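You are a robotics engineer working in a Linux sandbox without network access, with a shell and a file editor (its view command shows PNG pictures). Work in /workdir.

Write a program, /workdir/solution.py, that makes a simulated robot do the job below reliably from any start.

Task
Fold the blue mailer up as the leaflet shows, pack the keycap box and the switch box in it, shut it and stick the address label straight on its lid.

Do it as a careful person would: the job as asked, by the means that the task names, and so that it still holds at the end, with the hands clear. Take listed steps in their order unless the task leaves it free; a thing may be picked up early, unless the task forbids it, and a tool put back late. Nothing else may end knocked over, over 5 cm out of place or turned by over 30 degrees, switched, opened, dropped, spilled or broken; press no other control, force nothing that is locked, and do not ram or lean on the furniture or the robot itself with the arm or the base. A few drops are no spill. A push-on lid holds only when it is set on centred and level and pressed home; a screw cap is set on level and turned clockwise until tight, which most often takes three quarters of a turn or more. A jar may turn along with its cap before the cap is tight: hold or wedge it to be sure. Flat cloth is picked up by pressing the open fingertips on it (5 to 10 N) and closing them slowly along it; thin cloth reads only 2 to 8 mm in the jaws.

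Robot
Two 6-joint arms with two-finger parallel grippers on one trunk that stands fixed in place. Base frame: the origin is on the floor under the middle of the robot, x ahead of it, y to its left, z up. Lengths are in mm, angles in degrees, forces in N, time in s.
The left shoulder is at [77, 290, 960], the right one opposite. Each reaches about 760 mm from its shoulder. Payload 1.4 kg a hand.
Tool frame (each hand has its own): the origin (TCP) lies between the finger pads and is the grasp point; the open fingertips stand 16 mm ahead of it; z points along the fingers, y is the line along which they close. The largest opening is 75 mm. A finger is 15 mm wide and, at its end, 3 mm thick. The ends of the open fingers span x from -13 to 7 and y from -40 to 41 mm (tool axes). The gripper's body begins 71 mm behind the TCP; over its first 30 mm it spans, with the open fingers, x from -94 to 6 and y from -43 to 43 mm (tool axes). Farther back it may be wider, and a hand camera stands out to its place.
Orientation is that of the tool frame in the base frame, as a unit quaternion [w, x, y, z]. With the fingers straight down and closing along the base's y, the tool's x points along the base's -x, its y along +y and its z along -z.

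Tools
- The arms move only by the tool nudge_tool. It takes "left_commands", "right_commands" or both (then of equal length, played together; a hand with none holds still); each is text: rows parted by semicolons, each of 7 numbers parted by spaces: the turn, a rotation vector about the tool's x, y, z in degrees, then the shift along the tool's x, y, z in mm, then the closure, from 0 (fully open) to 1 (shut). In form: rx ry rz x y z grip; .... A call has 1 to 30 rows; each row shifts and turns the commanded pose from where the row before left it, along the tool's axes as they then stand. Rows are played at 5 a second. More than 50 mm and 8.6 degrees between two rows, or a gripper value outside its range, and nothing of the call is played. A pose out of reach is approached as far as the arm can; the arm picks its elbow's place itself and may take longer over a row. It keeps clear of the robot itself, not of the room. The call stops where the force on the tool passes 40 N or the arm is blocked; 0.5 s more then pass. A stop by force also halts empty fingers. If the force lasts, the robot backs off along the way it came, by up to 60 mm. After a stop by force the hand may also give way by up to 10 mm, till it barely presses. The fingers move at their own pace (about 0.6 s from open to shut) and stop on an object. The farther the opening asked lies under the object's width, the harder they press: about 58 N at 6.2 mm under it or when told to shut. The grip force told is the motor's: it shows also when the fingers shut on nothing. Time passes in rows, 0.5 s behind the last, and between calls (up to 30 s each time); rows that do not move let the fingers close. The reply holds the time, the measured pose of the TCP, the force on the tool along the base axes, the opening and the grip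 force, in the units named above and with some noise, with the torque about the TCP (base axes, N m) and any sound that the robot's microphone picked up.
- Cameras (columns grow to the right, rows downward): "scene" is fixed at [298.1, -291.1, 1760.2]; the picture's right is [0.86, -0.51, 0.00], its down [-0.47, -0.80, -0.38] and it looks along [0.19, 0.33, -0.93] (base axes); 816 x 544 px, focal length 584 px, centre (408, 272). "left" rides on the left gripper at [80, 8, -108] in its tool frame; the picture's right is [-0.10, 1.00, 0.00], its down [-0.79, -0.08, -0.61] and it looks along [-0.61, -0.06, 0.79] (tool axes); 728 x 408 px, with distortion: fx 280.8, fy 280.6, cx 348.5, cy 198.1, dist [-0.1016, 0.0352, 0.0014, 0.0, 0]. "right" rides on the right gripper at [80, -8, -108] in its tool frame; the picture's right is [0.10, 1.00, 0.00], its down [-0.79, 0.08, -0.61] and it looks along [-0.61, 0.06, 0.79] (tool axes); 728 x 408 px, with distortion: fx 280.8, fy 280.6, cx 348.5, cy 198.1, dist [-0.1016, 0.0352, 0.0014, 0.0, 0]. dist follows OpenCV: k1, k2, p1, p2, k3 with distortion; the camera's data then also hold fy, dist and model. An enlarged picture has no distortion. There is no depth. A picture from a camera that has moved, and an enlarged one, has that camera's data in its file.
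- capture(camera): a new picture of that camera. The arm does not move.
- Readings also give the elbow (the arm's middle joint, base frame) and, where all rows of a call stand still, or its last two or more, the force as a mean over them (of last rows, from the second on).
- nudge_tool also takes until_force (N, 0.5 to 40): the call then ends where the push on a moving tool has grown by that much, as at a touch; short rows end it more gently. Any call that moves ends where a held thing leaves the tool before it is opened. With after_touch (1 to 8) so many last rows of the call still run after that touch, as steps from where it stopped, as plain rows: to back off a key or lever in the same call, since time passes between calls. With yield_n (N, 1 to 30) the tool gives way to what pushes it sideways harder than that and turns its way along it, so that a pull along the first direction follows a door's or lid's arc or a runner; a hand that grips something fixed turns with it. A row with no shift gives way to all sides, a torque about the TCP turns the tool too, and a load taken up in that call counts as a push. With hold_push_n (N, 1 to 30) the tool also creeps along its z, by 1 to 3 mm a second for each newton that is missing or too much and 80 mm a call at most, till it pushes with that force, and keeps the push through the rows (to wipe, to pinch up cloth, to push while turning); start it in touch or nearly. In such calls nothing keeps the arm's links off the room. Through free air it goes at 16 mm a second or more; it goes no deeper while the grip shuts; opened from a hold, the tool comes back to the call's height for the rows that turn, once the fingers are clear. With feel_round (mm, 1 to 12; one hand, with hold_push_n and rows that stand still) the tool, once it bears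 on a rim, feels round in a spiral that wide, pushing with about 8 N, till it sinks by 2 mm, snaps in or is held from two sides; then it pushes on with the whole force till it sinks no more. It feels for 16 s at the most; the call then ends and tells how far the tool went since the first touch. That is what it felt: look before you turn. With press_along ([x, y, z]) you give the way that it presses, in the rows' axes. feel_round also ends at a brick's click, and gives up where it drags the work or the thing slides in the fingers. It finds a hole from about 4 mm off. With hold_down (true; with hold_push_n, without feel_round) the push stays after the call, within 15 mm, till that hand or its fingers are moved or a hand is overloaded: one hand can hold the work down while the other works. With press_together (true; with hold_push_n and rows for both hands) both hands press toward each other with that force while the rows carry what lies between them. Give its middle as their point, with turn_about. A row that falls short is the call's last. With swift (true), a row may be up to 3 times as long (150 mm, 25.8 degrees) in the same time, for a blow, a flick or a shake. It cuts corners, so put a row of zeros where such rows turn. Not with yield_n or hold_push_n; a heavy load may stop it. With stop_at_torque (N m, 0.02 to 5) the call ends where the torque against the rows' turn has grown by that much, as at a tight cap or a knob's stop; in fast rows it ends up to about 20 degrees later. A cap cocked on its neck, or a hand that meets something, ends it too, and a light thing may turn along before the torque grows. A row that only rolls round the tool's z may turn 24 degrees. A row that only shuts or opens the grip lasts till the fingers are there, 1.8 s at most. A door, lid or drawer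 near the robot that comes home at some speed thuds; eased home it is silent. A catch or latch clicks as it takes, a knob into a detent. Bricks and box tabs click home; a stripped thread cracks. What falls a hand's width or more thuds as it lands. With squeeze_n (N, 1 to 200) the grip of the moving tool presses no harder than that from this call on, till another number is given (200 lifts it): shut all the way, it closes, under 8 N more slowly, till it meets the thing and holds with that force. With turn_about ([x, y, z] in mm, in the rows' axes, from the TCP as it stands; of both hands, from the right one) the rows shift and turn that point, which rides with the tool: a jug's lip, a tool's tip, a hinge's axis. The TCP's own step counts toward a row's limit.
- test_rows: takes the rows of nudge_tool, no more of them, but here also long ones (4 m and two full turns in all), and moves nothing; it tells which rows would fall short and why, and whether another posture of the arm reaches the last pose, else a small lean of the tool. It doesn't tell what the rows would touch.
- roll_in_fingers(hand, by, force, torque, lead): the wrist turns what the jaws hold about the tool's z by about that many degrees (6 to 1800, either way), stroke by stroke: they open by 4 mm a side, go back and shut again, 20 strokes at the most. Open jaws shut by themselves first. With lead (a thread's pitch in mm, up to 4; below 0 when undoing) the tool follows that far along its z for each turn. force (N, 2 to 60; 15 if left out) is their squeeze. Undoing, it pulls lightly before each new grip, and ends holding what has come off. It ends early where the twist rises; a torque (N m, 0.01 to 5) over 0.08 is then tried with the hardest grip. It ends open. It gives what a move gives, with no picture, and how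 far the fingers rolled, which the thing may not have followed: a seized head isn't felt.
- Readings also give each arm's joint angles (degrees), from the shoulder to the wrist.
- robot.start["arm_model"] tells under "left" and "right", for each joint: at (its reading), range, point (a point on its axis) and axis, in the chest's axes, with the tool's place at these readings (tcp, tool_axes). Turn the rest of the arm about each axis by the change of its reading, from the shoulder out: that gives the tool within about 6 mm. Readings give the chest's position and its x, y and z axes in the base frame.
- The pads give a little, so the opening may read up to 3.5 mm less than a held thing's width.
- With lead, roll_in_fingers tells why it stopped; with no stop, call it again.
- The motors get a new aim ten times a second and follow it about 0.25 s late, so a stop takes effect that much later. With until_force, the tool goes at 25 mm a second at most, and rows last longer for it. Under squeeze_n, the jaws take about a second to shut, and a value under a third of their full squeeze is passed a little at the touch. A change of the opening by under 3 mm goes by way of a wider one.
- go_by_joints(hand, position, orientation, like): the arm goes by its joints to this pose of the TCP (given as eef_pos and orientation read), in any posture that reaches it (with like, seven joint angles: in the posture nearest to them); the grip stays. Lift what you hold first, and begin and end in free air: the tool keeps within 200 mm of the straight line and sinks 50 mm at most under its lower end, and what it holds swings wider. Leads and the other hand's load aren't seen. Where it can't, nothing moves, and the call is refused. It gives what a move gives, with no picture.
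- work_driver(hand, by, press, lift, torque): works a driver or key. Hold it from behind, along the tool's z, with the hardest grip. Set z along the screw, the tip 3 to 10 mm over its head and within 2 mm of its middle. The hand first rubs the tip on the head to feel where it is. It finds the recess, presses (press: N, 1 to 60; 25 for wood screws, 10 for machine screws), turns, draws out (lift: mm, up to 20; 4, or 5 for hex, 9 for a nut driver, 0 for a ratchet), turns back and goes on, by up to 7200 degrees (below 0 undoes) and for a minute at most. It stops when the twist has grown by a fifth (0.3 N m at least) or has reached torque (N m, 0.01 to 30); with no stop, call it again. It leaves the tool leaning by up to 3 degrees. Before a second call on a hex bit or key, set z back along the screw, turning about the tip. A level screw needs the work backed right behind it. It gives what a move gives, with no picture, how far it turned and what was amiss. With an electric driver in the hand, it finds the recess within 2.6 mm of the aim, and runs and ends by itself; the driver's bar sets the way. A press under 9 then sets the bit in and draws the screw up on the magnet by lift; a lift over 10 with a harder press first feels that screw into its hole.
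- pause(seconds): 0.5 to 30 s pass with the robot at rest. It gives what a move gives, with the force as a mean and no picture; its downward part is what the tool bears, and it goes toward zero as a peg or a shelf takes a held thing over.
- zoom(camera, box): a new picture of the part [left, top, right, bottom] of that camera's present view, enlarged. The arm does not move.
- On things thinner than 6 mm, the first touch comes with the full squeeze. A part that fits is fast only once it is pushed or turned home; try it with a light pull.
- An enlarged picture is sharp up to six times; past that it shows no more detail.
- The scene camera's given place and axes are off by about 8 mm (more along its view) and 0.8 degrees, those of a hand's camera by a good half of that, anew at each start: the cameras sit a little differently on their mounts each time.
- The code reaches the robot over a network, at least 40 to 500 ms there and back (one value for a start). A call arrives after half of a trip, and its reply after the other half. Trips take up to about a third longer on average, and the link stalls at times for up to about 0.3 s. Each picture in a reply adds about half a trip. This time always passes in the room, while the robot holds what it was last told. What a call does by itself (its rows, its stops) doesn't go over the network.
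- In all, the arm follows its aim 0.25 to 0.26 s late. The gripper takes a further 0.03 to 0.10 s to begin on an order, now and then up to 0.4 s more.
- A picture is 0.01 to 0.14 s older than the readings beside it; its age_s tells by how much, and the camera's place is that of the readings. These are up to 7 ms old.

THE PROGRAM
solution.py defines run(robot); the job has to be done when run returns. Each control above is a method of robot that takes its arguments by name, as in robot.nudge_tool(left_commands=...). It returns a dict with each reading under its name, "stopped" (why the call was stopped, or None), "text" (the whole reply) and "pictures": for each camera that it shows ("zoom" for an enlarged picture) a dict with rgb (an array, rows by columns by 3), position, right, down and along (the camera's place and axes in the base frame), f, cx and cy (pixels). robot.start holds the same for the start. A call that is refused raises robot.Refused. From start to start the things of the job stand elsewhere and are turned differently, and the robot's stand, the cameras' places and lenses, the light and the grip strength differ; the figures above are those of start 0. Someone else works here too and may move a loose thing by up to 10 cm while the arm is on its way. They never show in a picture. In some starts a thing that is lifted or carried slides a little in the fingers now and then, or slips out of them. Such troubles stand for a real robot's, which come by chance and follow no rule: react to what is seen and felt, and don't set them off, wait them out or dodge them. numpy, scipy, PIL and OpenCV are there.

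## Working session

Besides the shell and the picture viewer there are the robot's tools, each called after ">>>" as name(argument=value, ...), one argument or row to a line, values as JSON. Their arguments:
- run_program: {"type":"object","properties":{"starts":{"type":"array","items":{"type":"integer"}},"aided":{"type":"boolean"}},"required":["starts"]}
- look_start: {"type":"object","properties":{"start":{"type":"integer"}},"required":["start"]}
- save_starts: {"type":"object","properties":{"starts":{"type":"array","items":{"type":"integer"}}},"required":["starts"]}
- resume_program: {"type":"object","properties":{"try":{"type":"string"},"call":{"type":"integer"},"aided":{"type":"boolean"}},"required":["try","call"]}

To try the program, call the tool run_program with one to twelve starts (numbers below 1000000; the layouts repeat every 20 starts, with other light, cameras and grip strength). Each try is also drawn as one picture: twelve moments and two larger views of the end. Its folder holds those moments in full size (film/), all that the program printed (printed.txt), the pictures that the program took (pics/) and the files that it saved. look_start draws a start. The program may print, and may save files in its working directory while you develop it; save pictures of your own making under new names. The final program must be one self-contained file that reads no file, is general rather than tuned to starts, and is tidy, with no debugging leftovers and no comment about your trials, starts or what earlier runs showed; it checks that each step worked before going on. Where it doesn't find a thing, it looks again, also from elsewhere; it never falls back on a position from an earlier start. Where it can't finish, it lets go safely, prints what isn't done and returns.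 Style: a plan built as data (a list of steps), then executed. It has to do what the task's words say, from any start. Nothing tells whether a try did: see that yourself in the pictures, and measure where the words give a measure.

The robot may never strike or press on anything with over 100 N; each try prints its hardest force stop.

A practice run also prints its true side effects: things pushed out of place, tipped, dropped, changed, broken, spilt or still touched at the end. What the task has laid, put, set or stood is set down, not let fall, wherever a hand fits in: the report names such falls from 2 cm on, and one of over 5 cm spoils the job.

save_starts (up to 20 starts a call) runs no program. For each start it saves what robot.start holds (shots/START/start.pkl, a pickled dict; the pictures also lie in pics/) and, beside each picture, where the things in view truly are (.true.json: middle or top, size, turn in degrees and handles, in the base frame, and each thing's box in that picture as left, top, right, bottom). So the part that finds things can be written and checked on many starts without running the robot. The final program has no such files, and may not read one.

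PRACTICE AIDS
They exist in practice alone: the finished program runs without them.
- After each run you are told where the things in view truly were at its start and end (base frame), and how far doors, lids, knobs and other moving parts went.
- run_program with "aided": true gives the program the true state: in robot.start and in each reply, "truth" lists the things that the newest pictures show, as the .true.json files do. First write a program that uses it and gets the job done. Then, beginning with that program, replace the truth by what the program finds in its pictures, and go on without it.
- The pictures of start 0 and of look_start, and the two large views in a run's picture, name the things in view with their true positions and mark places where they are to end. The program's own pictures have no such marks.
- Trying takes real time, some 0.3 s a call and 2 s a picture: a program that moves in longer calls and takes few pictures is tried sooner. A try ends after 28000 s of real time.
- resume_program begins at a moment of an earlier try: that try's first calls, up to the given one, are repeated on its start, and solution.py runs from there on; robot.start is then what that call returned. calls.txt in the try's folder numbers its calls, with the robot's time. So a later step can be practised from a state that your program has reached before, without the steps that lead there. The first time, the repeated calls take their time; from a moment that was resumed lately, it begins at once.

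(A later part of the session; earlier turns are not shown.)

```bash
cd /workdir && tail -c +29001 src/job.py
```

```text
elf.sight_box(name)
        for _ in range(4):
            if self.is_packed(name):
                del self.things[name]
                return
            side, frame, lean = self.grip_for(name, half)
            way = box_lowering(side, lean, size, half)
            if self.margin(side, way, self.belief.mailer()) < 4 and self.bring([(side, way, None)]):
                self.sight_box(name)
                continue
            self.pick_box(name, side, frame, lean)
            self.put_box(name, side, way)
            self.peer(side, apply(self.belief.mailer(), (0, 0, 50)))
            self.inspect(side)
            view = self.picture(side)
            top, match = find_box(view, self.camera(view), self.belief.mailer() @ pose(p=(0, 0, size[2] + CARD / 2)), name, 40)
            self.things[name] = box_block(name, top)
            if match < 0.5:
                self.sight_box(name)
        raise Trouble(f"the {name} doesn't lie in the mailer")

    def fold_tuck(self):
        """Lean the lid forward and sweep its tuck flap over with one finger."""
        def leaning(lean, side):
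            return lid_grip(OTHER[side], lean, 90, 17).but(force=-2 * Z)

        def work(lean, side):
            held = leaning(lean, side)
            return [(side, tuck_sweep(side, 16), held), (OTHER[side], [held] + lid_hold(OTHER[side], lean, self.belief.angles()).way, None)]

        lean, side = self.choose(work, (69, -48), SIGN)
        other, sweep = OTHER[side], tuck_sweep(side, 16)
        self.bring(work(lean, side), lid_hold(other, lean, self.belief.angles()))
        self.doubts = [{"lid": 8, "tuck": tuck} for tuck in (5, 35, 65)]
        self.stroke(other, [leaning(lean, side)])
        self.belief.expect("lid", 20, 3)
        self.belief.loosen("mailer", (4, 4, 2))
        self.look("scene")
        self.reach(side, sweep)
        self.stroke(side, sweep, 70)
        self.exits[side] = [(0, 0, 0), (0, 0, 60)]
        self.wait(2)
        self.leave(side, JAWS)
        self.leave(other)
        self.belief.expect("lid", 10, 5)
        self.belief.expect("tuck", 66, 6)
        self.confirm(other, ["tuck"], 50, "the tuck flap sprang back")

    def fold_wing(self, side):
        """Sweep a wing round and pinch it to the lid. The other hand keeps the lid back, so that the wing clears the side wall."""
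        def held(lean):
            return tuck_grip(other, lean, lid, self.angle("tuck")).but(force=-1.5 * Z)

        def work(lean, other_lean):
            return [(side, wing_sweep(side, lean, lid)[::2] + wing_exit(side, lean, lid), held(other_lean)),
                    (other, [held(other_lean)] + tuck_end_hold(other, other_lean, self.belief.angles()).way, None)]

        other, wing, lid = OTHER[side], side + " wing", self.angle("lid") - 4
        if self.angle(wing) >= 88:
            return self.confirm(other, [wing], 84, "the wing sprang back")
        lean, other_lean = self.choose(work, LID_LEANS, TUCK_LEANS)
        sweep, shut = wing_sweep(side, lean, lid), wing_grip(side, lean, lid)
        self.bring(work(lean, other_lean), tuck_end_hold(other, other_lean, self.belief.angles()))
        self.stroke(other, [held(other_lean)])
        self.approach(side, sweep)
        self.doubts = [{"lid": 6, wing: angle} for angle in (0, 50, 96)]
        self.lead(side, sweep, 70)
        self.pinch(side, [sweep[-1].toward(shut, share) for share in np.linspace(0.15, 1, 7)], 200)
        self.wait(1.5)
        self.stroke(side, wing_exit(side, lean, lid), 120)
        self.leave(other)
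        self.belief.expect(wing, 95, 6)
        self.belief.expect("lid", 6, 4)
        self.confirm(other, [wing], 84, "the wing sprang back")

    def tuck_in(self):
        """Take the lid and its bent tuck flap between the fingertips, and lead them down till the flap is behind the front wall."""
        def work(side):
            return [(side, tuck_sweep(side, lid, tuck) + lid_closing(side, lid) + front_squaring(side), None)]

        for side in SIGN:
            if self.angle("lid") < 30 and self.angle(side + " wing") < 84:
                self.fold_wing(side)
        lid, tuck = self.angle("lid"), self.angle("tuck")
        side, = self.choose(work, SIGN)
        self.bring(work(side))
        self.approach(side, tuck_sweep(side, lid, tuck) + lid_closing(side, lid))
        self.doubts = LID_OUTCOMES
        self.stroke(side, tuck_sweep(side, lid, tuck), 60)
        self.stroke(side, lid_closing(side, lid), 60)
        self.exits[side] = [(0, 0, 4), (0, 0, 60)]
        return side

    def lid_is_down(self, side):
        """Whether a look along the lid from low at one side shows the lid all over the mailer, and no card above its front."""
        def colours(grid):
            pixels = view.project(apply(inv(self.camera(view)) @ self.belief.mailer(), mirrored(side, grid.reshape(3, -1).T)))[None]
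            return view.sample(pixels)[view.shows(pixels)]

        aims = [hand(side, (70, -40, 85), (azimuth, 0, lean), JAWS) for lean in (40, 28) for azimuth in (90, 70)]
        aim = max(aims, key=lambda aim: min(self.margin(side, [aim], self.belief.mailer()), 8))
        with contextlib.suppress(Trouble):
            self.reach(side, [aim])
            view = self.picture(side)
            top, above = colours(np.mgrid[-65:61:5, -40:41:5, 58:59]), colours(np.mgrid[-66:-55:5, -44:-33:5, 70:71])
            return (is_teal(top) | is_orange(top)).sum() < 5 and (~is_blue(above)).sum() > 5
        return False

    def shut(self):
        """Tuck the lid in, keep it pressed, and see that it stays down by itself."""
        if self.angle("lid") < 62:
            side = self.tuck_in()
        else:
            side = max(SIGN, key=lambda side: self.margin(side, squaring_hold(side).way, self.belief.mailer()))
            self.take_hold(squaring_hold(side))
        self.doubts = LID_OUTCOMES
        self.stroke(side, front_squaring(side))
        self.wait(5)
        self.leave(side, 60)
        self.unshade(self.card(), 0.02)
        self.belief.loosen("mailer", (8, 8, 3))
        self.inspect("scene", outcomes=LID_OUTCOMES)
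        if self.angle("lid") < 30:
            self.confirm(side, ["left wing", "right wing"], 84, "a wing has caught on the wall")
        if self.angle("lid") < 62 or not (self.lid_is_down(side) or self.lid_is_down(OTHER[side])):
            raise Trouble("the lid isn't shut")
        for crease, angle in (("lid", 91), ("tuck", 88), ("left wing", 95), ("right wing", 95)):
            self.belief.lock(crease, angle)
        self.shut_site = self.belief.get("mailer").copy()

    def sight_label(self):
        if not any(self.spot("label", view, site) for view, site in self.views_of_table("label")):
            raise Trouble("the label isn't in sight")

    def peel_label(self, side, stance):
        """Scoop the label's free end up with the lower finger, pinch it and peel it off the feeder."""
        def sighting():
            view = self.picture(side)
            label, match = find_label(view, self.camera(view), self.things["label"].T, 30, np.arange(-12, 13, 4))
            return range_label(view, self.camera(view), label), match

        arm, scoop = self.arms[side], label_scoop(side, stance)
        self.reach(side, scoop, self.things["label"].T)
        arm.frame, match = sighting()
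        if match < 0.55:
            raise Trouble("the label isn't where it was")
        self.stroke(side, scoop[1:3], 60)
        self.settle(side)
        self.stroke(side, scoop[3:], 40)
        self.pinch(side, [label_grip(side, stance, -24, z, opening) for z, opening in ((2, 20), (4, 14), (5, 9), (6, 4), (7, 0), (7, 0), (7, 0))], 20)
        for y, z in ((-20, 35), (-25, 75)):
            with contextlib.suppress(Stopped):
                self.stroke(side, [label_grip(side, stance, y, z)], 40)
        if sighting()[1] > 0.55:
            raise Trouble("the label stayed on the feeder")
        hanging = arm.frame @ pose(rot((-95 - stance[1], 0, 0)), (0, -25, 75)) @ pose(p=27 * Y)
        arm.load, arm.origin = Block(inv(arm.aim.T) @ hanging, self.things.pop("label").size).balls(), None

    def take_label(self):
        """Take the label in a grip with which it can be laid on the lid. A lid by which the mailer was dragged is shut anew."""
        def room(grip):
            side, tilt, lean = grip
            blocks = [thing for name, thing in self.things.items() if name not in ("label", "feeder")]
            return self.margin(side, label_scoop(side, (90, tilt, lean)), self.things["label"].T, blocks=blocks)

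        self.sight_label()
        grips = itertools.product(SIGN, (-58, -52, -45), range(-30, 41, 10))
        grips = sorted(grips, key=lambda grip: abs(grip[2] - 10) / 8 + grip[1] / 3 - min(room(grip), 12))
        self.labelling = self.choose(label_work, PIN_STANCES, [grip for grip in grips[:5] if room(grip) > self.least_room])
        side, tilt, lean = self.labelling[1]
        if self.bring(label_work(*self.labelling)) or np.linalg.norm((self.belief.get("mailer") - self.shut_site)[:2]) > 8:
            self.shut()
        self.peel_label(side, (90, tilt, lean))

    def label_on_lid(self):
        """Where the label lies on the lid, and how far it is turned."""
        lid = self.belief.mailer() @ pose(p=LID_TOP * Z)
        for name in ("scene", *SIGN):
            if name == "scene" or self.peer(name, lid[:3, 3]):
                view = self.picture(name, self.card() if name == "scene" else None, 30)
                label, match = find_label(view, self.camera(view), lid, 50, np.arange(-40, 41, 4))
                if match > 0.55:
                    return site_of(inv(lid) @ label)
        raise Trouble("the label isn't on the lid")

    def lay_label(self):
        """Lay the label on the lid, and pin it there with the other hand while the jaws let go."""
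        pin, (side, tilt, lean) = self.labelling
        arm, other, laying = self.arms[side], OTHER[side], label_laying(side, tilt, lean)
        if len(arm.load):
            if self.site_for(label_work(*self.labelling), stay=True).room < 2 * self.least_room:
                self.bring(label_work(*self.labelling))
            self.approach(side, laying)
            self.stroke(side, laying, 40)
            arm.load, self.exits[side] = NO_LOAD, [(0, 0, 0), (0, -9, -5), (0, -31, 0), (0, -40, 35)]
            with contextlib.suppress(Trouble):
                self.reach(other, label_hold(other, pin).way, arm.frame)
                self.close_on(label_hold(other, pin))
            self.stroke(side, [laying[-1].but(opening=10)], 40)
            self.park(side)
        self.let_go()
        self.inspect("scene")
        self.label_site = self.label_on_lid()

    def press_label(self):
        """Press the label on from end to end."""
        x, y, _ = self.label_site
        for along in (26, 0, -26):
            presses = [top_hold(side, x, y + along, 34, 6) for side in SIGN]
            press = max(presses, key=lambda press: min(self.margin(press.side, press.way, self.belief.mailer()), 6))
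            self.take_hold(press)
            self.leave(press.side)

    def check_label(self):
        """See that the label lies straight and wholly on the lid, and leave the hands clear."""
        self.let_go()
        self.inspect("scene")
        site = self.label_on_lid()
        self.let_go()
        if (np.abs(site) > (41, 11, 6)).any():
            raise Trouble("the label doesn't lie straight on the lid")


PLAN = [
    ("find the mailer", Job.find_blank, ()),
    ("calibrate the left arm", Job.calibrate, ("left",)),
    ("calibrate the right arm", Job.calibrate, ("right",)),
    ("find the boxes and the label", Job.find_things, ()),
    ("bend the front wall's edge up", Job.bend_flap, ("front", 11, (22, 18))),
    ("raise the front wall", Job.raise_front, ()),
    ("stand the tuck flap up", Job.bend_flap, TUCK_BENDING),
    ("lift the lid", Job.lift_lid, ()),
    ("raise the back wall", Job.raise_back, ()),
    ("fold the left ears in", Job.fold_ears, ("left",)),
    ("fold the right ears in", Job.fold_ears, ("right",)),
    ("fold the left side", Job.fold_side, ("left",)),
    ("fold the right side", Job.fold_side, ("right",)),
    ("pack the keycap box", Job.pack, ("keycap box", "left")),
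    ("pack the switch box", Job.pack, ("switch box", "right")),
    ("fold the tuck flap over", Job.fold_tuck, ()),
    ("fold the right wing in", Job.fold_wing, ("right",)),
    ("fold the left wing in", Job.fold_wing, ("left",)),
    ("shut the lid", Job.shut, ()),
    ("take the label", Job.take_label, ()),
    ("lay the label on the lid", Job.lay_label, ()),
    ("press the label on", Job.press_label, ()),
    ("see the label lie straight", Job.check_label, ()),
]


TRIES = 10


def run(robot):
    job = Job(robot)
    for number, (name, step, arguments) in enumerate(PLAN):
        if not any(job.attempt(name, step, arguments, again=count > 0) for count in range(TRIES)):
            job.attempt("let go", Job.let_go, ())
            print("Not done: " + "; ".join(name for name, _, _ in PLAN[number:]) + ".")
            return
    print("Done: the mailer is folded, packed, shut and labelled.")
```

```bash
cd /workdir && B=134 W=220 ./show 18 95 | head -80; tail -30 runs/134_start95/printed.txt | cut -c1-300
```

```text
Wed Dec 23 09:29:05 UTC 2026
=== runs/134_start95
## 18 shut the lid call 643 t 1118.3 cpu 149
   chose ('right',)
  645 r 101-7 342,68,-103 err 0,3,1 LT=83/87 LI=96/92 RT=83/89 RI=96/90
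     right pinch 649 aim 48,25,165 is 48,25,166 lag [-0.1 -0.5 -0.1  0.4 -0.2  0.3] w 2.0 F -0,0,-0
   site 365,70,-118 16
  652 s 126-4 362,69,-118 err -3,3,0 LT=83/87 RT=83/89 RI=96/90
  655 r 30-2 362,69,-118 err -3,3,0 LT=83/87 LI=96/92 RT=83/89 RI=96/90
  663 s 139-3 367,65,-117 err -1,3,-0 front=90/89 lid=84 tuck=89 LT=83/87 LI=96/92
## 19 take the label call 665 t 1178.3 cpu 160
   chose ((90,15,40),('left',-58,10))
  669 l 155-3 367,65,-117 err -1,3,-0 lid=91/91 LT=83/87 LI=96/92 RW=95/91 RT=83/89 RI=96/91
   site 425,55,-117 16
  672 s 88-17 423,52,-117 err -3,3,1 back=90/83 lid=91/100 tuck=88/79 LT=83/87 LI=96/92 RW=95/91 RT=83/88 RI=96/91
  676 r UNSEEN 46-28 423,52,-117 err -3,3,1 back=90/83 lid=91/98 tuck=88/81 LT=83/87 LI=96/92 RW=95/91 RT=83/88 RI=96/91
  682 s 150-47 432,48,-117 err 3,-0,1 front=84/89 lid=85 LT=83/87
     left pinch 690 aim -0,-24,7 is -1,-23,5 lag [ 0.3 -1.1  0.5 -0.   0.2  0.4] w 0.4 F 3,-6,-1
## 20 lay the label on the lid call 693 t 1232.4 cpu 170
  695 l 52-7 432,48,-117 err 3,-0,1 front=84/89 back=90/84 lid=91/98 tuck=88/80 LT=83/87 LI=96/92 RW=95/91 RT=83/88 RI=96/91
  706 s 137-46 432,49,-117 err 3,1,1 front=84/89 LT=83/87
## 21 press the label on call 707 t 1252.9 cpu 171
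  709 l 80-9 432,49,-117 err 3,1,1 front=84/89 back=90/84 lid=91/98 tuck=88/80 LT=83/87 RW=95/91 RT=83/88 RI=96/91
  713 l 130-34 432,49,-117 err 3,-0,1 front=84/89 back=90/84 lid=91/98 tuck=88/80 LT=83/87 RW=95/91 RT=83/88 RI=96/91
  717 l 121-14 432,49,-117 err 3,-0,1 front=84/89 back=90/84 lid=91/98 tuck=88/80 LT=83/87 RW=95/91 RT=83/88 RI=96/91
## 22 see the label lie straight call 719 t 1269.1 cpu 173
  723 s 138-45 432,49,-117 err 3,-0,1 front=85/89 LT=83/87
## 23 DONE call 726 t 1275.7 cpu 174
     label  {'centre': [417.0, 26.0, 797.0], 'yaw': -118.0, 'tilt': 3} rel 26,0,56 0.0 {'front': 89}
```

```bash
cd /workdir && cat src/strokes.py
```

```text
# ---------------------------------------------------------------- strokes, in the frame of the thing worked on
# They are written for the right hand and the mailer's right half; hand() mirrors them for the left ones.

LABEL_PLACE = (20.0, 3.0)
LID_TOP = 58.0
LID_LEANS = (57, -48)
TUCK_LEANS = (57, -48, 30, -20)
PIN_STANCES = ((110, 0, 40), (90, 15, 40), (130, 10, 35))


def mirrored(side, v):
    return np.multiply(v, (-SIGN[side], 1, 1))


def hand(side, point, stance, opening=0.0, finger=0, force=(0, 0, 0)):
    """The aim that puts a fingertip (+1, -1, or 0 for the middle between them) on a point.

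    stance: where the camera points (0 to the front, 90 outward), the tilt toward finger +1, the lean toward the camera.
    """
    azimuth, tilt, lean = stance
    camera, across, up = np.array([[sin(azimuth), -cos(azimuth), 0], [cos(azimuth), sin(azimuth), 0], [0, 0, 1]])
    tilted, closing = up * cos(tilt) + across * sin(tilt), across * cos(tilt) - up * sin(tilt)
    x, z = mirrored(side, [camera * cos(lean) - tilted * sin(lean), -tilted * cos(lean) - camera * sin(lean)])
    R = np.c_[x, np.cross(z, x), z]
    return Aim(pose(R, mirrored(side, point - closing * finger * opening / 2) - R @ TIP), opening, mirrored(side, force))


def from_side(side, point, tilt, lean, opening=0.0, finger=0):
    """An aim with the hand leaning out to its side. Its camera is below the fingers or, with a lean below 0, above them."""
    s = np.sign(lean)
    return hand(side, point, (90 * s, tilt * s, lean), opening, finger * s)


def on(panel, u, v, angles, off=0.0):
    """Where a point of the flat blank comes to lie; off is its distance from the panel's middle, toward the outer face."""
    return apply(panel_poses(angles)[panel], (u, v, -off))


class Hold:
    """A way to hold the mailer: the hand comes to an aim from an offset, and presses with a force or else grips.

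    bends: the angles that the grip gives to creases.
    """

    def __init__(self, side, aim, outside, force=0.0, brace=0.0, bends=()):
        self.side, self.aim, self.outside, self.force, self.bends = side, aim, mirrored(side, outside), force, dict(bends)
        self.way = [aim.but(self.outside), aim.but(force=(0, -brace, -force))]


def floor_hold(side):
    return Hold(side, hand(side, (10, 5, 1.5), (90, 0, 0), 70), (0, 0, 62), 6)


def braced_hold(side, stance):
    return Hold(side, hand(side, (60, 22, 2.5), stance), (0, 0, 50), 13, 3)


def flap_hold(side, stance):
    return Hold(side, hand(side, (122, -6, 2.5), stance), (0, 0, 50), 12)


def wall_hold(side):
    return Hold(side, wall_grip(side, 86, 40), (25, -8, 50), bends={"front": 86})


def lid_hold(side, lean, angles):
    return Hold(side, lid_grip(side, lean, angles["back"], angles["lid"], 40), (75, 5, 30))


def tuck_hold(side, angles):
    upright = 90 - angles["back"] - angles["lid"]
    tilt = np.clip(upright - angles["tuck"], -35, 0)
    return Hold(side, hand(side, on("tuck", -25, 213, angles), (90, tilt, 3), 60), 62 * np.array([0, sin(tilt + 8), cos(tilt + 8)]),
                bends={"tuck": upright - tilt})


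def tuck_end_hold(side, lean, angles):
    slope = angles["lid"] + angles["tuck"]
    return Hold(side, tuck_grip(side, lean, angles["lid"], angles["tuck"], 36), (50, -20 * sin(slope), 20 * cos(slope)))


def top_hold(side, x=0.0, y=2.0, opening=70.0, force=8.0):
    return Hold(side, hand(side, mirrored(side, (x, y, LID_TOP - 1)), (0, 0, 10), opening), (0, 0, 28), force)


def nip(side, flap, x, tilt, opening=0.0):
    """One fingertip presses on the card behind a flap's crease, the other is beyond its edge; the hand tilts about the first."""
    inward = {"front": 1, "tuck": -1}[flap]
    point = (x, PANELS[flap][1][1] + 16 * inward, 1.5)
    return hand(side, point, (90, inward * tilt, 0), opening or 62, inward).but(opening=opening, force=-14 * Z)


def nip_landing(side, flap, x, slant=-5.0):
    """The slant brings the outer fingertip down on the table first, so that it meets the whole of the flap's edge."""
    down = nip(side, flap, x, slant, JAWS)
    return [down.but(z * Z) for z in (55, 9, 4)] + [down, down]


def nip_levering(side, flap, x, slant, tilt):
    return [nip(side, flap, x, t) for t in [*np.arange(slant, tilt, 2.0)] + [tilt] * 4]


def front_push(side, lean, now):
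    """One finger comes down before the front wall's raised edge and pushes it up and over."""
    def at_edge(angle, force=(0, 0, 0), gap=0.0, up=0.0):
        height = 56.6 * sin(angle) - min(56.6 * sin(now), 14)
        return hand(side, (-22, -50.5 - 56.6 * cos(angle) - gap, height + 5 * sin(lean) + up), (90, -9, lean), JAWS, -1, force)

    way = [at_edge(now, gap=10, up=45), at_edge(now, gap=10)] + [at_edge(now, (0, 3.5, 0))] * 2
    way += [at_edge(angle, (0, 4, 0.5)) for angle in np.linspace(now, max(now, 60), 4)]
    return way + [hand(side, on("front", -22, -94 - 5 * sin(lean), {"front": angle}, 1.5), (90, tilt, lean), opening, -1, (0, *force))
                  for angle, tilt, opening, force in ((80, -9, 50, (3.6, 1)), (95, -9, 36, (3.7, 0)), (115, -15, 24, (3.5, -1.3)),
                                                      (135, -21, 24, (3.2, -2.5)), (155, -24, 24, (3.5, -4)))]


def lid_arc(side, lean):
    """The jaws hold the tuck flap's foot and lead it round the back wall's crease, pulling the lid straight."""
    way = []
    for angle, tilt, pull in ((0, 18, 0), (10, 18, 0), (25, 18, 0), (45, 18, 0), (60, 18, 0.5), (75, 18, 0.5), (92, 18, 0.5),
                              (105, 18, 1), (120, 28, 1), (130, 33, 1.2), (140, 37, 1.5), (150, 40, 1.5)):
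        outward, onward = np.array([[0, cos(angle), sin(angle)], [0, -sin(angle), cos(angle)]])
        point = (-25, 50.5 - 8 * sin(tilt), 8 * cos(tilt)) + 154.2 * outward
        way.append(hand(side, point, (90, -tilt, lean), force=(pull * outward + onward) * (angle > 0)))
    return way


def wall_grip(side, front, opening=0.0):
    return hand(side, on("front", 42, -80.5, {"front": front}), (90, front - 90, 30), opening)


def lid_grip(side, lean, back, lid=0.0, opening=0.0):
    return from_side(side, on("lid", 56, 160, {"back": back, "lid": lid}), 90 - back - lid, lean, opening)


def tuck_grip(side, lean, lid, tuck, opening=0.0):
    return from_side(side, on("tuck", 48, 229, {"back": 90, "lid": lid, "tuck": tuck}), -lid - tuck, lean, opening)


def side_grip(side, height, opening=0.0, force=0.0):
    return hand(side, (76.5, 16, height), (0, 0, 47), opening, 0, (0, 0, -force))


def side_lifted(side, angle=10.0):
    """The pose of the mailer that lifts the flap on one side."""
    return pose(p=(0, 0, 3)) @ hinge((80.25 * SIGN[side], 0, 0), (0, SIGN[side], 0), angle)


def ear_sweep(side, wall, angle, now):
    """A fingertip's way round an ear's crease, from outside. It begins farther out if the ear is now bent back."""
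    ear, way = f"right {wall} ear", []
    for turn in (-25, 0, 25, 50, 75, 100, 125, 158):
        share = max(turn, 0) / 158
        if wall == "back":
            v, angles, stance = 65, {wall: np.interp(turn, (0, 25, 125, 158), (angle, 82, 78, 66))}, (0, 48 + 10 * share, 30 + 5 * share)
        else:
            v, angles, stance = -65, {wall: angle}, (0, 48 + 4 * share, 20 - 8 * share)
        point, inward = (on(ear, 109, v, {**angles, ear: turn}, off) for off in (4, 3))
        way.append(hand(side, point, stance, force=1.2 * (turn > 0) * (inward - point)))
    bent = on(ear, 130, v, {wall: angle, ear: min(now + 12, 0)}) - on(ear, 130, v, {wall: angle})
    return [way[0].but(mirrored(side, bent + shift)) for shift in ((35, 0, 30), (0, 0, 0))] + way[1:]


def under_flap(side):
    return [hand(side, apply(side_lifted("right"), (x, -5, z)), (0, 52, 20)) for x, z in ((222, -8), (215, -27), (178, -24), (178, -10))]


def flap_roll(side, bent=False):
    """One fingertip leads the flap up, over the ears and down inside, while the other comes to back the outer wall.

    A flap that has been rolled before stands half up and is bent over already.
    """
    states = ((53, 95, 37, 54), (53, 100, 36, 50), (72, 100, 30, 47)) if bent else (
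        (40, 0, 52, 0), (60, 0, 48, 0), (78, 0, 42, 0), (90, 0, 40, 10), (90, 25, 36, 30), (90, 50, 32, 42), (90, 75, 28, None))
    way = []
    for outer, over, tilt, span in states + ((90, 100, 24, None), (90, 125, 18, None), (90, 150, 10, None), (90, 170, 3, None)):
        top = min(0.7 * over, 90)
        point = on("right inner", 179, -8, {"right outer": outer, "right top": top, "right inner": over - top}, 2.5)
        span = (82.5 - point[0]) / cos(tilt) if span is None else span
        way.append(hand(side, point, (0, tilt, 15 + outer / 4), span, -1))
    return way + [side_grip(side, 21, 22).but(mirrored(side, (-4, 0, -3)))]


def wing_sweep(side, lean, lid):
    way = [from_side(side, on("lid", u, 155, {"back": 90, "lid": lid}, -ahead), -lid, lean + 5, 48, -1)
           for u, ahead in ((102, -14), (102, 4), (97, 24), (84, 34), (67, 33), (52, 26), (45, 18))]
    return [way[0].but(mirrored(side, (35, 0, 10)))] + way


def wing_grip(side, lean, lid):
    return from_side(side, on("lid", 44, 155, {"back": 90, "lid": lid}, 2), -lid, lean + 5, 9, 1)


def wing_exit(side, lean, lid):
    return [wing_grip(side, lean, lid).but(mirrored(side, shift), opening) for shift, opening in (((0, -9, 0), 34), ((20, -20, 0), 66), ((60, -20, 15), 66))]


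def tuck_sweep(side, lid, now=0.0):
    way = [hand(side, on("tuck", 15, 241.7, {"back": 90, "lid": lid, "tuck": tuck}, 2.5), (90, 10 - lid + tuck / 5, 25), 56, -1,
                -2.0 * (tuck > now) * np.array([0, cos(lid + tuck), sin(lid + tuck)]))
           for tuck in [now - 22] + [angle for angle in (15, 45, 75, 100) if angle > now]]
    return [way[0].but(40 * Z)] + way + [over_tuck(side, lid, 120, 2)]


def on_lid(side, lid, tilt, opening, force=0.0):
    return hand(side, on("lid", 15, 167.7, {"back": 90, "lid": lid}, 1.5), (90, tilt, 25), opening, 1, (0, 0, -force))


def over_tuck(side, lid, tuck, force):
    """One fingertip on the lid and the other on the tuck flap, which they keep bent."""
    angles = {"tuck": tuck}
    return on_lid(side, lid, 90 - lid - tuck / 2, np.linalg.norm(on("tuck", 0, 241.7, angles, 1.5) - on("lid", 0, 167.7, angles, 1.5)), force)


def lid_closing(side, now):
    return ([over_tuck(side, lid, 120, 3.5) for lid in (25, 38, 50, 60, 70) if lid > now + 5]
            + [on_lid(side, *state) for state in ((71, -20, 48, 3.5), (74, 0, 58, 3), (90, 10, 70, 3), (92, 10, 70, 6))])


def front_squaring(side):
    """One fingertip stays on the shut lid while the other pushes the front wall upright."""
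    return [on_lid(side, 92, -20, opening, 6) for opening in (70, 40, 40)]


def squaring_hold(side):
    return Hold(side, front_squaring(side)[0], (0, -8, 50), 6)


def box_press(side, stance, y):
    return Hold(side, hand(side, (0, y, 14.5), stance, 16), (0, 0, 35), 6)


def box_grip(side, lean, opening=0.0):
    return hand(side, (0, lean - 37, 6), (0, 0, lean), opening)


def box_picking(side, lean):
    return [box_grip(side, lean, 70).but(z * Z) for z in (45, 0)]


def box_lowering(side, lean, size, half):
    """The box comes in over the front wall, touches the upright lid, and goes down along it."""
    x, y = mirrored(half, 48 - np.divide(size, 2))[:2]
    place = box_grip(side, lean).but((x, y + 1, 2))
    return [place.but((0, -15, 80)), place.but((0, 4, 68)), place.but((0, 0, 52)), place.but((0, 0, 4)), place.but(force=(0, 0, -4))]


def label_grip(side, stance, y, z, opening=0.0):
    """The lower fingertip at a point under the label's middle line."""
    return hand(side, (0, y, z), stance, opening, -1)


def label_scoop(side, stance):
    return [label_grip(side, stance, *state) for state in ((-50, 35, 40), (-52, -13, 40), (-24, -16, 40), (-24, 0, 26))]


def label_laying(side, tilt, lean):
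    """The hanging label's far end touches the lid first; then the jaws swing down about it.

    The tilt and lean with which they took it decide how deep it sits between them.
    """
    way = [label_grip(side, (90, -50, lean), LABEL[1] / 2 - 70 * cos(slope), LID_TOP + 1 + 70 * sin(slope)) for slope in np.linspace(45, 13, 4)]
    deeper = (tilt + 52) / 4 + lean / 5
    return [aim.but((*LABEL_PLACE, 0) + deeper * Y) for aim in [way[0].but(25 * Z)] + way]


def label_hold(side, stance):
    return Hold(side, hand(side, (5, 11, LID_TOP - 0.5), stance, 18).but((*LABEL_PLACE, 0)), (10, 0, 30), 5)
```

```bash
cd /workdir && cat src/bench.py
```

```text
# ---------------------------------------------------------------- working at the table

Site = collections.namedtuple("Site", "place room score")
LEAST_ROOM = -3.0    # room is counted from a safe distance, so a little less than none will do
WALL_ANGLES = np.arange(0, 97, 2.0)
FLAP_ANGLES = np.arange(-60, 121, 2.0)
USUAL_SITE = np.array([380.0, 70, -90])
SITE_STEP = np.array([15, 15, 7.5])
SITE_GRID = np.moveaxis(np.mgrid[-10:10, -12:13, -10:11], 0, -1) * SITE_STEP


def sites_round(now):
    """A grid of sites all over the table, one of whose yaws is that of a given site."""
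    return USUAL_SITE + SITE_GRID + wrap(now - USUAL_SITE, SITE_STEP[2]) * Z


def cell_of(grid, sites):
    return tuple(np.round((sites - grid[0, 0, 0]) / SITE_STEP).clip(0, np.subtract(grid.shape[:3], 1)).astype(int).T)


def narrowest(gaps, start, turning):
    """For each cell of a grid, the narrowest gap on the widest way to it."""
    least = np.full(gaps.shape, -1000.0)
    least[start] = 1000
    for _ in range(60):
        least = np.maximum(least, np.minimum(ndimage.maximum_filter(least, (3, 3, 1 + 2 * turning)), gaps))
    return least


def clearest_way(grid, gaps, here, there, turning):
    """Sites that lead from one to another, as straight as wide gaps allow."""
    line = np.linspace(here, there, 20) / SITE_STEP
    aside = cdist(grid.reshape(-1, 3) / SITE_STEP, line).min(1).reshape(gaps.shape)
    tolls, costs = 1 + aside / 4 + (14 - gaps).clip(min=0) ** 2 / 20, np.full(gaps.shape, np.inf)
    costs[cell_of(grid, there)] = 0
    for _ in range(60):
        costs = np.minimum(costs, ndimage.minimum_filter(costs, (3, 3, 1 + 2 * turning)) + tolls)
    way = [grid[cell_of(grid, here)]]
    while 0 < costs[cell_of(grid, way[-1])] < np.inf:
        near = (np.abs(grid - way[-1]) < SITE_STEP * (1.5, 1.5, 0.5 + turning)).all(-1)
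        way.append(grid[near][costs[near].argmin()])
    way = np.array([here, *way[1:-1], there])
    return [here, *(way[:-2] + 2 * way[1:-1] + way[2:]) / 4, there]


def parking(side, eye):
    """The tool's pose, out of the way, at which an arm hides least of the table from an eye."""
    spots = np.mgrid[200:701:25, -330:371:25, 750:751].reshape(3, -1).T
    weights = np.exp(-((spots[:, :2] - (400, 40)) ** 2).sum(1) / 250 ** 2)
    postures = [np.array([-swing, 0, 92, 78, 90, 0.0]) for swing in range(20, 91, 10)]
    hidden = [weights @ shaded(eye, spots, shading_balls(side, q, JAWS)) / weights.sum() - q[0] / 5000 for q in postures]
    return forward(side, postures[np.argmin(hidden)])[0]


class Bench(Body):
    """The robot at its table: it looks at the mailer, and moves in a thing's frame, clear of what stands there."""

    def __init__(self, robot):
        super().__init__(robot)
        self.things, self.least_room = {}, LEAST_ROOM
        self.doubts = [{}]    # the sets of angles, one of which holds if the present stroke fails
        self.berth = NO_LOAD    # balls that the mailer has to keep clear of
        self.exits = {side: [] for side in SIGN}
        self.charted = None, None
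        self.springs = {}    # for a hand, the angles to which creases spring back when it lets go
        self.parking = {side: parking(side, self.lenses["scene"].told[:3, 3]) for side in SIGN}

    def angle(self, crease):
        return self.belief.get(crease)[0]

    def card(self):
        return apply(self.belief.mailer(), card_points(self.belief.angles()))

    def blocks(self, but=None):
        return [thing for name, thing in self.things.items() if name != but] + panel_blocks(self.belief.mailer(), self.belief.angles())

    def support(self, points):
        return self.things["clutter"].support(points).min(-1)

    # Planning

    def posture(self, side, aim, frame):
        """The room to an arm's limits at an aim, its balls, and its balls as the motors are told it."""
        q, room = inverse(side, inv(self.belief.base(side)) @ frame @ aim.T)
        read = q - self.belief.bend(side, USUAL_TORQUE)
        led = read + yielding(side, q, frame[..., :3, :3] @ aim.force)
        return np.minimum(room, range_room(read)), arm_balls(side, q, aim.opening), arm_balls(side, led, aim.opening)

    def margin(self, side, aims, frame, partner=None, blocks=None):
        """How much room (mm or degrees) a stroke has to the arm's limits, the things, the table's edge and the other hand's aim.

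        frame may be a stack of frames.
        """
        gaps, blocks = [], TRUNK + (blocks or list(self.things.values()))
        for aim in aims:
            room, balls, led = self.posture(side, aim, frame)
            gaps += [room - 3, clearance(balls, blocks) - 5 - self.shyness, clearance(led, TRUNK) - 19 - self.shyness]
            if aim.force[2] < -4:
                gaps.append(self.support(balls[..., :4, :3]))
            if partner:
                _, others, others_led = self.posture(OTHER[side], partner, frame)
                gaps += [arm_gap(led, others) - 18 - self.shyness, arm_gap(led, others_led) - 4]
        return np.min(gaps, 0)

    def freedom(self, sites):
        """How much room the mailer has at some sites, to the things and the table's edge."""
        card = apply(standing(sites, 8), card_points(self.belief.angles()))
        gap = np.min([block.distance(card).min(-1) for block in [TRUNK[0], *self.things.values()]], 0)
        return np.min([gap, 4 * gap, self.support(apply(standing(sites), rectangle(60, 50)))], 0)

    def chart(self):
        """The mailer's room at each site of the grid."""
        state = [*self.belief.x, *self.things.values()]
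        if state != self.charted[0]:
            grid = sites_round(self.belief.get("mailer"))
            self.charted = state, np.array([self.freedom(sites.reshape(-1, 3)) for sites in grid]).reshape(grid.shape[:3])
        return self.charted[1]

    def best_site(self, now, gaps, dragged, best, enough=16.0):
        """The site at which the least of some gaps (functions of sites) is widest, that gap and a score; near sites count for more."""
        sites = np.r_[[now], sites_round(now).reshape(-1, 3)]
        costs = sum(np.linalg.norm((sites - site) * (1, 1, 3), axis=1) / 50 for site in (now, USUAL_SITE))
        costs += dragged * 10 * np.abs(sites - now)[:, 2]
        costs[0] -= 3
        choice = None
        for batch in np.split(np.argsort(costs), [1, 50, 250, 1000, 3000]):
            least = np.full(len(batch), enough)
            for gap in gaps:
                if len(batch) and enough - costs[batch[0]] > best:
                    least = np.minimum(least, gap(sites[batch]))
                hopeful = (least - costs[batch] > best) & (least > self.least_room)
                batch, least = batch[hopeful], least[hopeful]
            if len(batch):
                i = np.argmax(least - costs[batch])
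                best, choice = least[i] - costs[batch[i]], (sites[batch[i]], least[i])
        return choice and Site(*choice, best)

    def site_for(self, work, dragged=False, best=-40.0, stay=False, chart=None):
        """The best site of the mailer for some strokes, and its score. Each is given as a hand, its aims and the other hand's aim.

        A mailer that is dragged under the fingertips hardly turns. chart is the room on the way, if it is less than the mailer's own.
        """
        def room(side, aim, partner):
            return lambda sites: self.margin(side, [aim], standing(sites), partner)

        def berth(sites):
            frames = standing(sites)
            middles = (self.berth[:, :3] - frames[:, None, :3, 3]) @ frames[:, :3, :3]
            return np.min([block.distance(middles) - self.berth[:, 3] for block in panel_blocks(np.eye(4), self.belief.angles())], (0, 2)) - 20

        now = self.belief.get("mailer")
        gaps = [room(side, aim, None) for side, aims, _ in work for aim in aims[::-1]] + [self.freedom]
        gaps += [room(side, aim, partner) for side, aims, partner in work if partner for aim in aims] + [berth] * bool(len(self.berth))
        if stay:
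            return Site(now, min(gap(now[None])[0] for gap in gaps), 0)
        grid = sites_round(now)
        passage = narrowest(self.chart() if chart is None else chart, cell_of(grid, now), not dragged) + 10 - min(self.freedom(now), 0)
        return self.best_site(now, [lambda sites: passage[cell_of(grid, sites)]] + gaps, dragged, best)

    # Moving

    def reach(self, side, aims, frame=None):
        """Take a hand to the first aim of a stroke; the other hand makes room if it is free."""
        self.leave(side)
        arm, other = self.arms[side], OTHER[side]
        arm.frame = self.belief.mailer() if frame is None else frame
        aims = [aim.placed(arm.frame) for aim in aims]
        if not self.exits[other] and clearance(np.array([self.balls(side, aim) for aim in aims]), [], self.balls(other)).min() < 30:
            self.park(other)
        self.travel(side, aims[0], self.blocks())

    def approach(self, side, aims):
        """Reach a stroke's first aim and see from there where the mailer is."""
        self.reach(side, aims)
        if not self.look(side) and self.belief.fit.wrong and not self.exits[OTHER[side]]:
            self.belief.loosen("mailer", (15, 15, 6))
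            if not self.look(side):
                raise Trouble("the mailer isn't where it was")
        self.arms[side].frame = self.belief.mailer()

    def stroke(self, side, aims, speed=80.0):
        self.move(side, [aim.placed(self.arms[side].frame) for aim in aims], speed)

    def lead(self, side, aims, speed, most=22.0):
        """Make a stroke that leads a flap. If the fingertips fall too far behind, the flap has caught: they go back the way they came."""
        for count in range(3, len(aims) + 3, 3):
            self.stroke(side, aims[count - 3:count], speed)
            if self.lag(side) > most:
                self.stroke(side, aims[:count][-2::-1], 100)
                raise Trouble("the flap caught on something")

    def pinch(self, side, aims, force):
        """Play one row for each aim, with jaws that squeeze this hard; gives their opening."""
        aims = [aim.placed(self.arms[side].frame) for aim in aims]
        self.play(side, [(aim, self.belief.joints(side, aim.T)) for aim in aims], squeeze_n=force)
        return self.arms[side].opening

    def grasp(self, side, aim, force, least):
        """Let the jaws close till they bear on something or their opening is under least; gives the opening."""
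        for _ in range(4):
            if self.pinch(side, [aim] * 2, force) < least or self.arms[side].squeeze > force / 2:
                break
        return self.arms[side].opening

    def take_hold(self, hold):
        self.approach(hold.side, hold.way)
        self.close_on(hold)

    def close_on(self, hold):
        side, aim = hold.side, hold.aim
        self.exits[side] = [(0, 0, 0), hold.outside]
        if hold.force:
            self.stroke(side, [hold.way[0], aim.but(8 * Z), aim.but(1.5 * Z), aim.but(1.5 * Z, force=-hold.force * Z), aim.but(1.5 * Z, force=hold.way[1].force)], 110)
            return
        self.stroke(side, hold.way, 100)
        self.settle(side)
        if not 1 < self.pinch(side, [aim.but(opening=opening) for opening in (24, 11, 0, 0, 0)], 50) < 6:
            raise Trouble(f"the {side} hand didn't get hold of the card")
        self.belief.loosen("mailer", (4, 4, 1.5))
        self.springs[side] = {crease: max(self.angle(crease), 0.62 * angle) for crease, angle in hold.bends.items()}
        for crease, angle in hold.bends.items():
            self.belief.expect(crease, angle, 5)

    def leave(self, side, opening=0.0):
        """Let go of the card, if a hand holds it."""
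        arm, shifts, self.exits[side] = self.arms[side], self.exits[side], []
        for crease, angle in self.springs.pop(side, {}).items():
            self.belief.expect(crease, angle, 5)
        if shifts:
            opening = max(opening, arm.aim.opening, 34.0 * (arm.aim.opening < arm.opening - 0.7))
            with contextlib.suppress(Stopped):
                self.move(side, [arm.aim.but(arm.frame[:3, :3] @ shift, opening) for shift in shifts], 150)

    def withdraw(self, side):
        """Let go, and draw a hand out from among the card, wherever a stroke has left it."""
        self.leave(side)
        aim = self.arms[side].aim
        ways = [aim.but()] + [aim.back(back).but(up * Z) for back, up in ((40, 10), (70, 10), (40, 50), (0, 80))]
        ways = [way for way in ways if inverse(side, way.T)[1] > 0 and clearance(self.balls(side, way), TRUNK, self.balls(OTHER[side])) > 0]
        for way in sorted(ways, key=lambda way: -min(clearance(self.balls(side, way), self.blocks()), 10)):
            with contextlib.suppress(Stopped):
                return self.move(side, [way], 120)

    def park(self, side):
        self.leave(side)
        if np.linalg.norm(self.arms[side].aim.T[:3, 3] - self.parking[side][:3, 3]) > 40:
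            self.travel(side, Aim(self.parking[side], self.arms[side].aim.opening), self.blocks())

    def release(self, side, shift):
        """Open the jaws a little round a load that has been set down, and draw them away."""
        arm = self.arms[side]
        arm.load, opening = NO_LOAD, min(arm.opening + 10, JAWS)
        self.move(side, [arm.aim.but(), arm.aim.but(opening=opening), arm.aim.but(shift, opening)], 150)

    def let_go(self):
        """Put a box back where it came from, and take both hands off the work and out of the way."""
        for side, arm in self.arms.items():
            self.withdraw(side)
            if len(arm.load) and arm.origin:
                self.travel(side, arm.origin.but(35 * Z), self.blocks())
                self.move(side, [arm.origin], 80)
                self.release(side, 45 * Z)
        for side in SIGN:
            self.park(side)

    def drag(self, side, sites):
        """Take what a hand grips or presses on over the table, from site to site."""
        arm, moves = self.arms[side], standing(sites) @ inv(standing(sites[0]))
        start, poses = arm.aim, moves @ arm.aim.T
        pulls = [-0.55 * start.force[2] * unit(step) for step in np.gradient(poses[:, :3, 3], axis=0)]
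        self.move(side, [Aim(T, start.opening, start.force + pull) for T, pull in zip(poses, pulls)] + [start.placed(moves[-1])], 120)
        arm.frame = moves[-1] @ arm.frame

    def carry(self, side, work):
        """Take the mailer to a site for some work, with the hand that grips it or presses on it."""
        arm = self.arms[side]
        for count in range(4):
            now, start = self.belief.get("mailer"), arm.aim
            if count and self.site_for(work, stay=True).room > 6:
                return
            grid, held = sites_round(now), [start.placed(inv(standing(now)))]
            reach = np.array([self.margin(side, held, standing(sites.reshape(-1, 3))) for sites in grid]).reshape(grid.shape[:3])
            chart = np.minimum(self.chart(), reach + 2 - min(self.margin(side, held, standing(now)), 0))
            site = self.site_for(work + [(side, held, None)], start.force.any(), chart=chart)
            if not site:
                raise NoRoom
            if np.allclose(site.place, now):
                return
            if not self.exits[OTHER[side]]:
                self.park(OTHER[side])
            self.drag(side, clearest_way(grid, chart, now, site.place, not start.force.any()))
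            doubt = 0.15 * (site.place - now) * start.force.any()
            self.belief.x[self.belief.index["mailer"]] = site.place - doubt
            self.belief.loosen("mailer", (8, 8, 4) + np.abs(doubt))
            if not self.look("scene") and start.force.any() and not self.search_near(80):
                raise Trouble("the mailer didn't come along")

    # Looking

    def look(self, name, scans=(), outcomes=({},)):
        """Bring the belief up to date from one picture. Gives whether the mailer and the creases in scans were seen.

        scans names creases that may have any angle; outcomes are whole sets of angles, of which one holds.
        """
        view = self.picture(name, self.card() if name == "scene" else None, 30)
        before = {side: self.belief.tool(side, arm.wanted) for side, arm in self.arms.items()}
        for crease in CREASES:
            self.belief.loosen(crease, 1.5 * (abs(self.angle(crease)) > 1))
        trials = [self.belief.supposing(outcome) for outcome in outcomes]
        best = max(trials, key=lambda trial: (trial.see_mailer(view), trial.fit.score))
        self.belief.fit, seen = best.fit, best.fit.good
        if not seen:
            return False
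        self.belief = best
        for crease in scans:
            candidates = FLAP_ANGLES if crease.endswith(("ear", "wing")) else WALL_ANGLES
            angle = scan_crease(view, inv(self.camera(view)) @ best.mailer(), best.angles(), crease, candidates)
            if angle is None:
                seen = False
            elif abs(angle - self.angle(crease)) > 4:
                best.expect(crease, angle, 2)
        for side, arm in self.arms.items():
            change = best.tool(side, arm.wanted) @ inv(before[side])
            arm.aim, arm.frame = arm.aim.placed(change), change @ arm.frame
        return seen

    def peer(self, side, point, distance=110.0, skip=0):
        """Take a hand to where its camera has a good view of a point; False if it can't."""
        frame = pose(standing(WORKSPACE)[:3, :3], point)
        aims = [hand(side, (0, 0, 0), (azimuth, 0, lean), JAWS).back(distance) for lean in (5, 25, 45) for azimuth in (0, 45, 90)]
        aims = [aim for aim in aims if self.margin(side, [aim], frame) > 10 and clearance(self.balls(side, aim.placed(frame)), self.blocks()) > 15]
        if len(aims) > skip:
            self.reach(side, [aims[skip]], frame)
        return len(aims) > skip

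    def unshade(self, points, share=0.2):
        """Park the free arms that hide more than a share of some points from the scene camera."""
        for side, arm in self.arms.items():
            if not self.exits[side] and shaded(self.lenses["scene"].told[:3, 3], points, shading_balls(side, arm.q, arm.opening)).mean() > share:
                self.park(side)

    def inspect(self, side, scans=(), outcomes=({},)):
        """Look at the mailer with one camera after another, till it and the creases in scans are seen.

        A flap that shows in none of the pictures doesn't stand out from the rest, and keeps the angle that it was given.
        """
        self.belief.loosen("mailer", (4, 4, 2))
        if self.look(side, scans, outcomes):
            return
        self.belief.loosen("mailer", (10, 10, 4))
        self.unshade(self.card())
        if self.look("scene", scans, outcomes):
            return
        found = self.locate()
        for skip, side in itertools.product((0, 2), SIGN):
            if self.peer(side, apply(self.belief.mailer(), (0, 0, 50)), skip=skip) and self.look(side, scans, outcomes):
                return
        if not found:
            raise Trouble("the mailer can't be made out")

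    def confirm(self, side, creases, least, complaint):
        """See that creases are folded at least so far; if they don't seem to be, a second look from elsewhere decides."""
        for again in (False, True):
            if again:
                self.peer(side, apply(self.belief.mailer(), (0, 0, 50)))
                for crease in creases:
                    self.belief.loosen(crease, 5)
            self.inspect(side, creases)
            self.doubts = [{}]
            if min(map(self.angle, creases)) >= least:
                return
        raise Trouble(complaint)

    def locate(self):
        """Search for the mailer with both arms out of the way."""
        self.let_go()
        return self.search_near(130)

    def search_near(self, span):
        """Search the scene camera's picture for the mailer, round its last place."""
        belief = self.belief
        view = self.picture("scene", self.card(), span + 20)
        finds = [find_mailer(view, self.camera(view), belief.mailer(), {**belief.angles(), **doubt}, span, np.arange(-40, 41, 4)) for doubt in self.doubts]
        belief.expect("mailer", site_of(max(finds, key=lambda find: find[1])[0]), (8, 8, 3))
        for crease in CREASES:
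            belief.loosen(crease, 4 * (abs(self.angle(crease)) > 1))
        return self.look("scene", outcomes=self.doubts)
```

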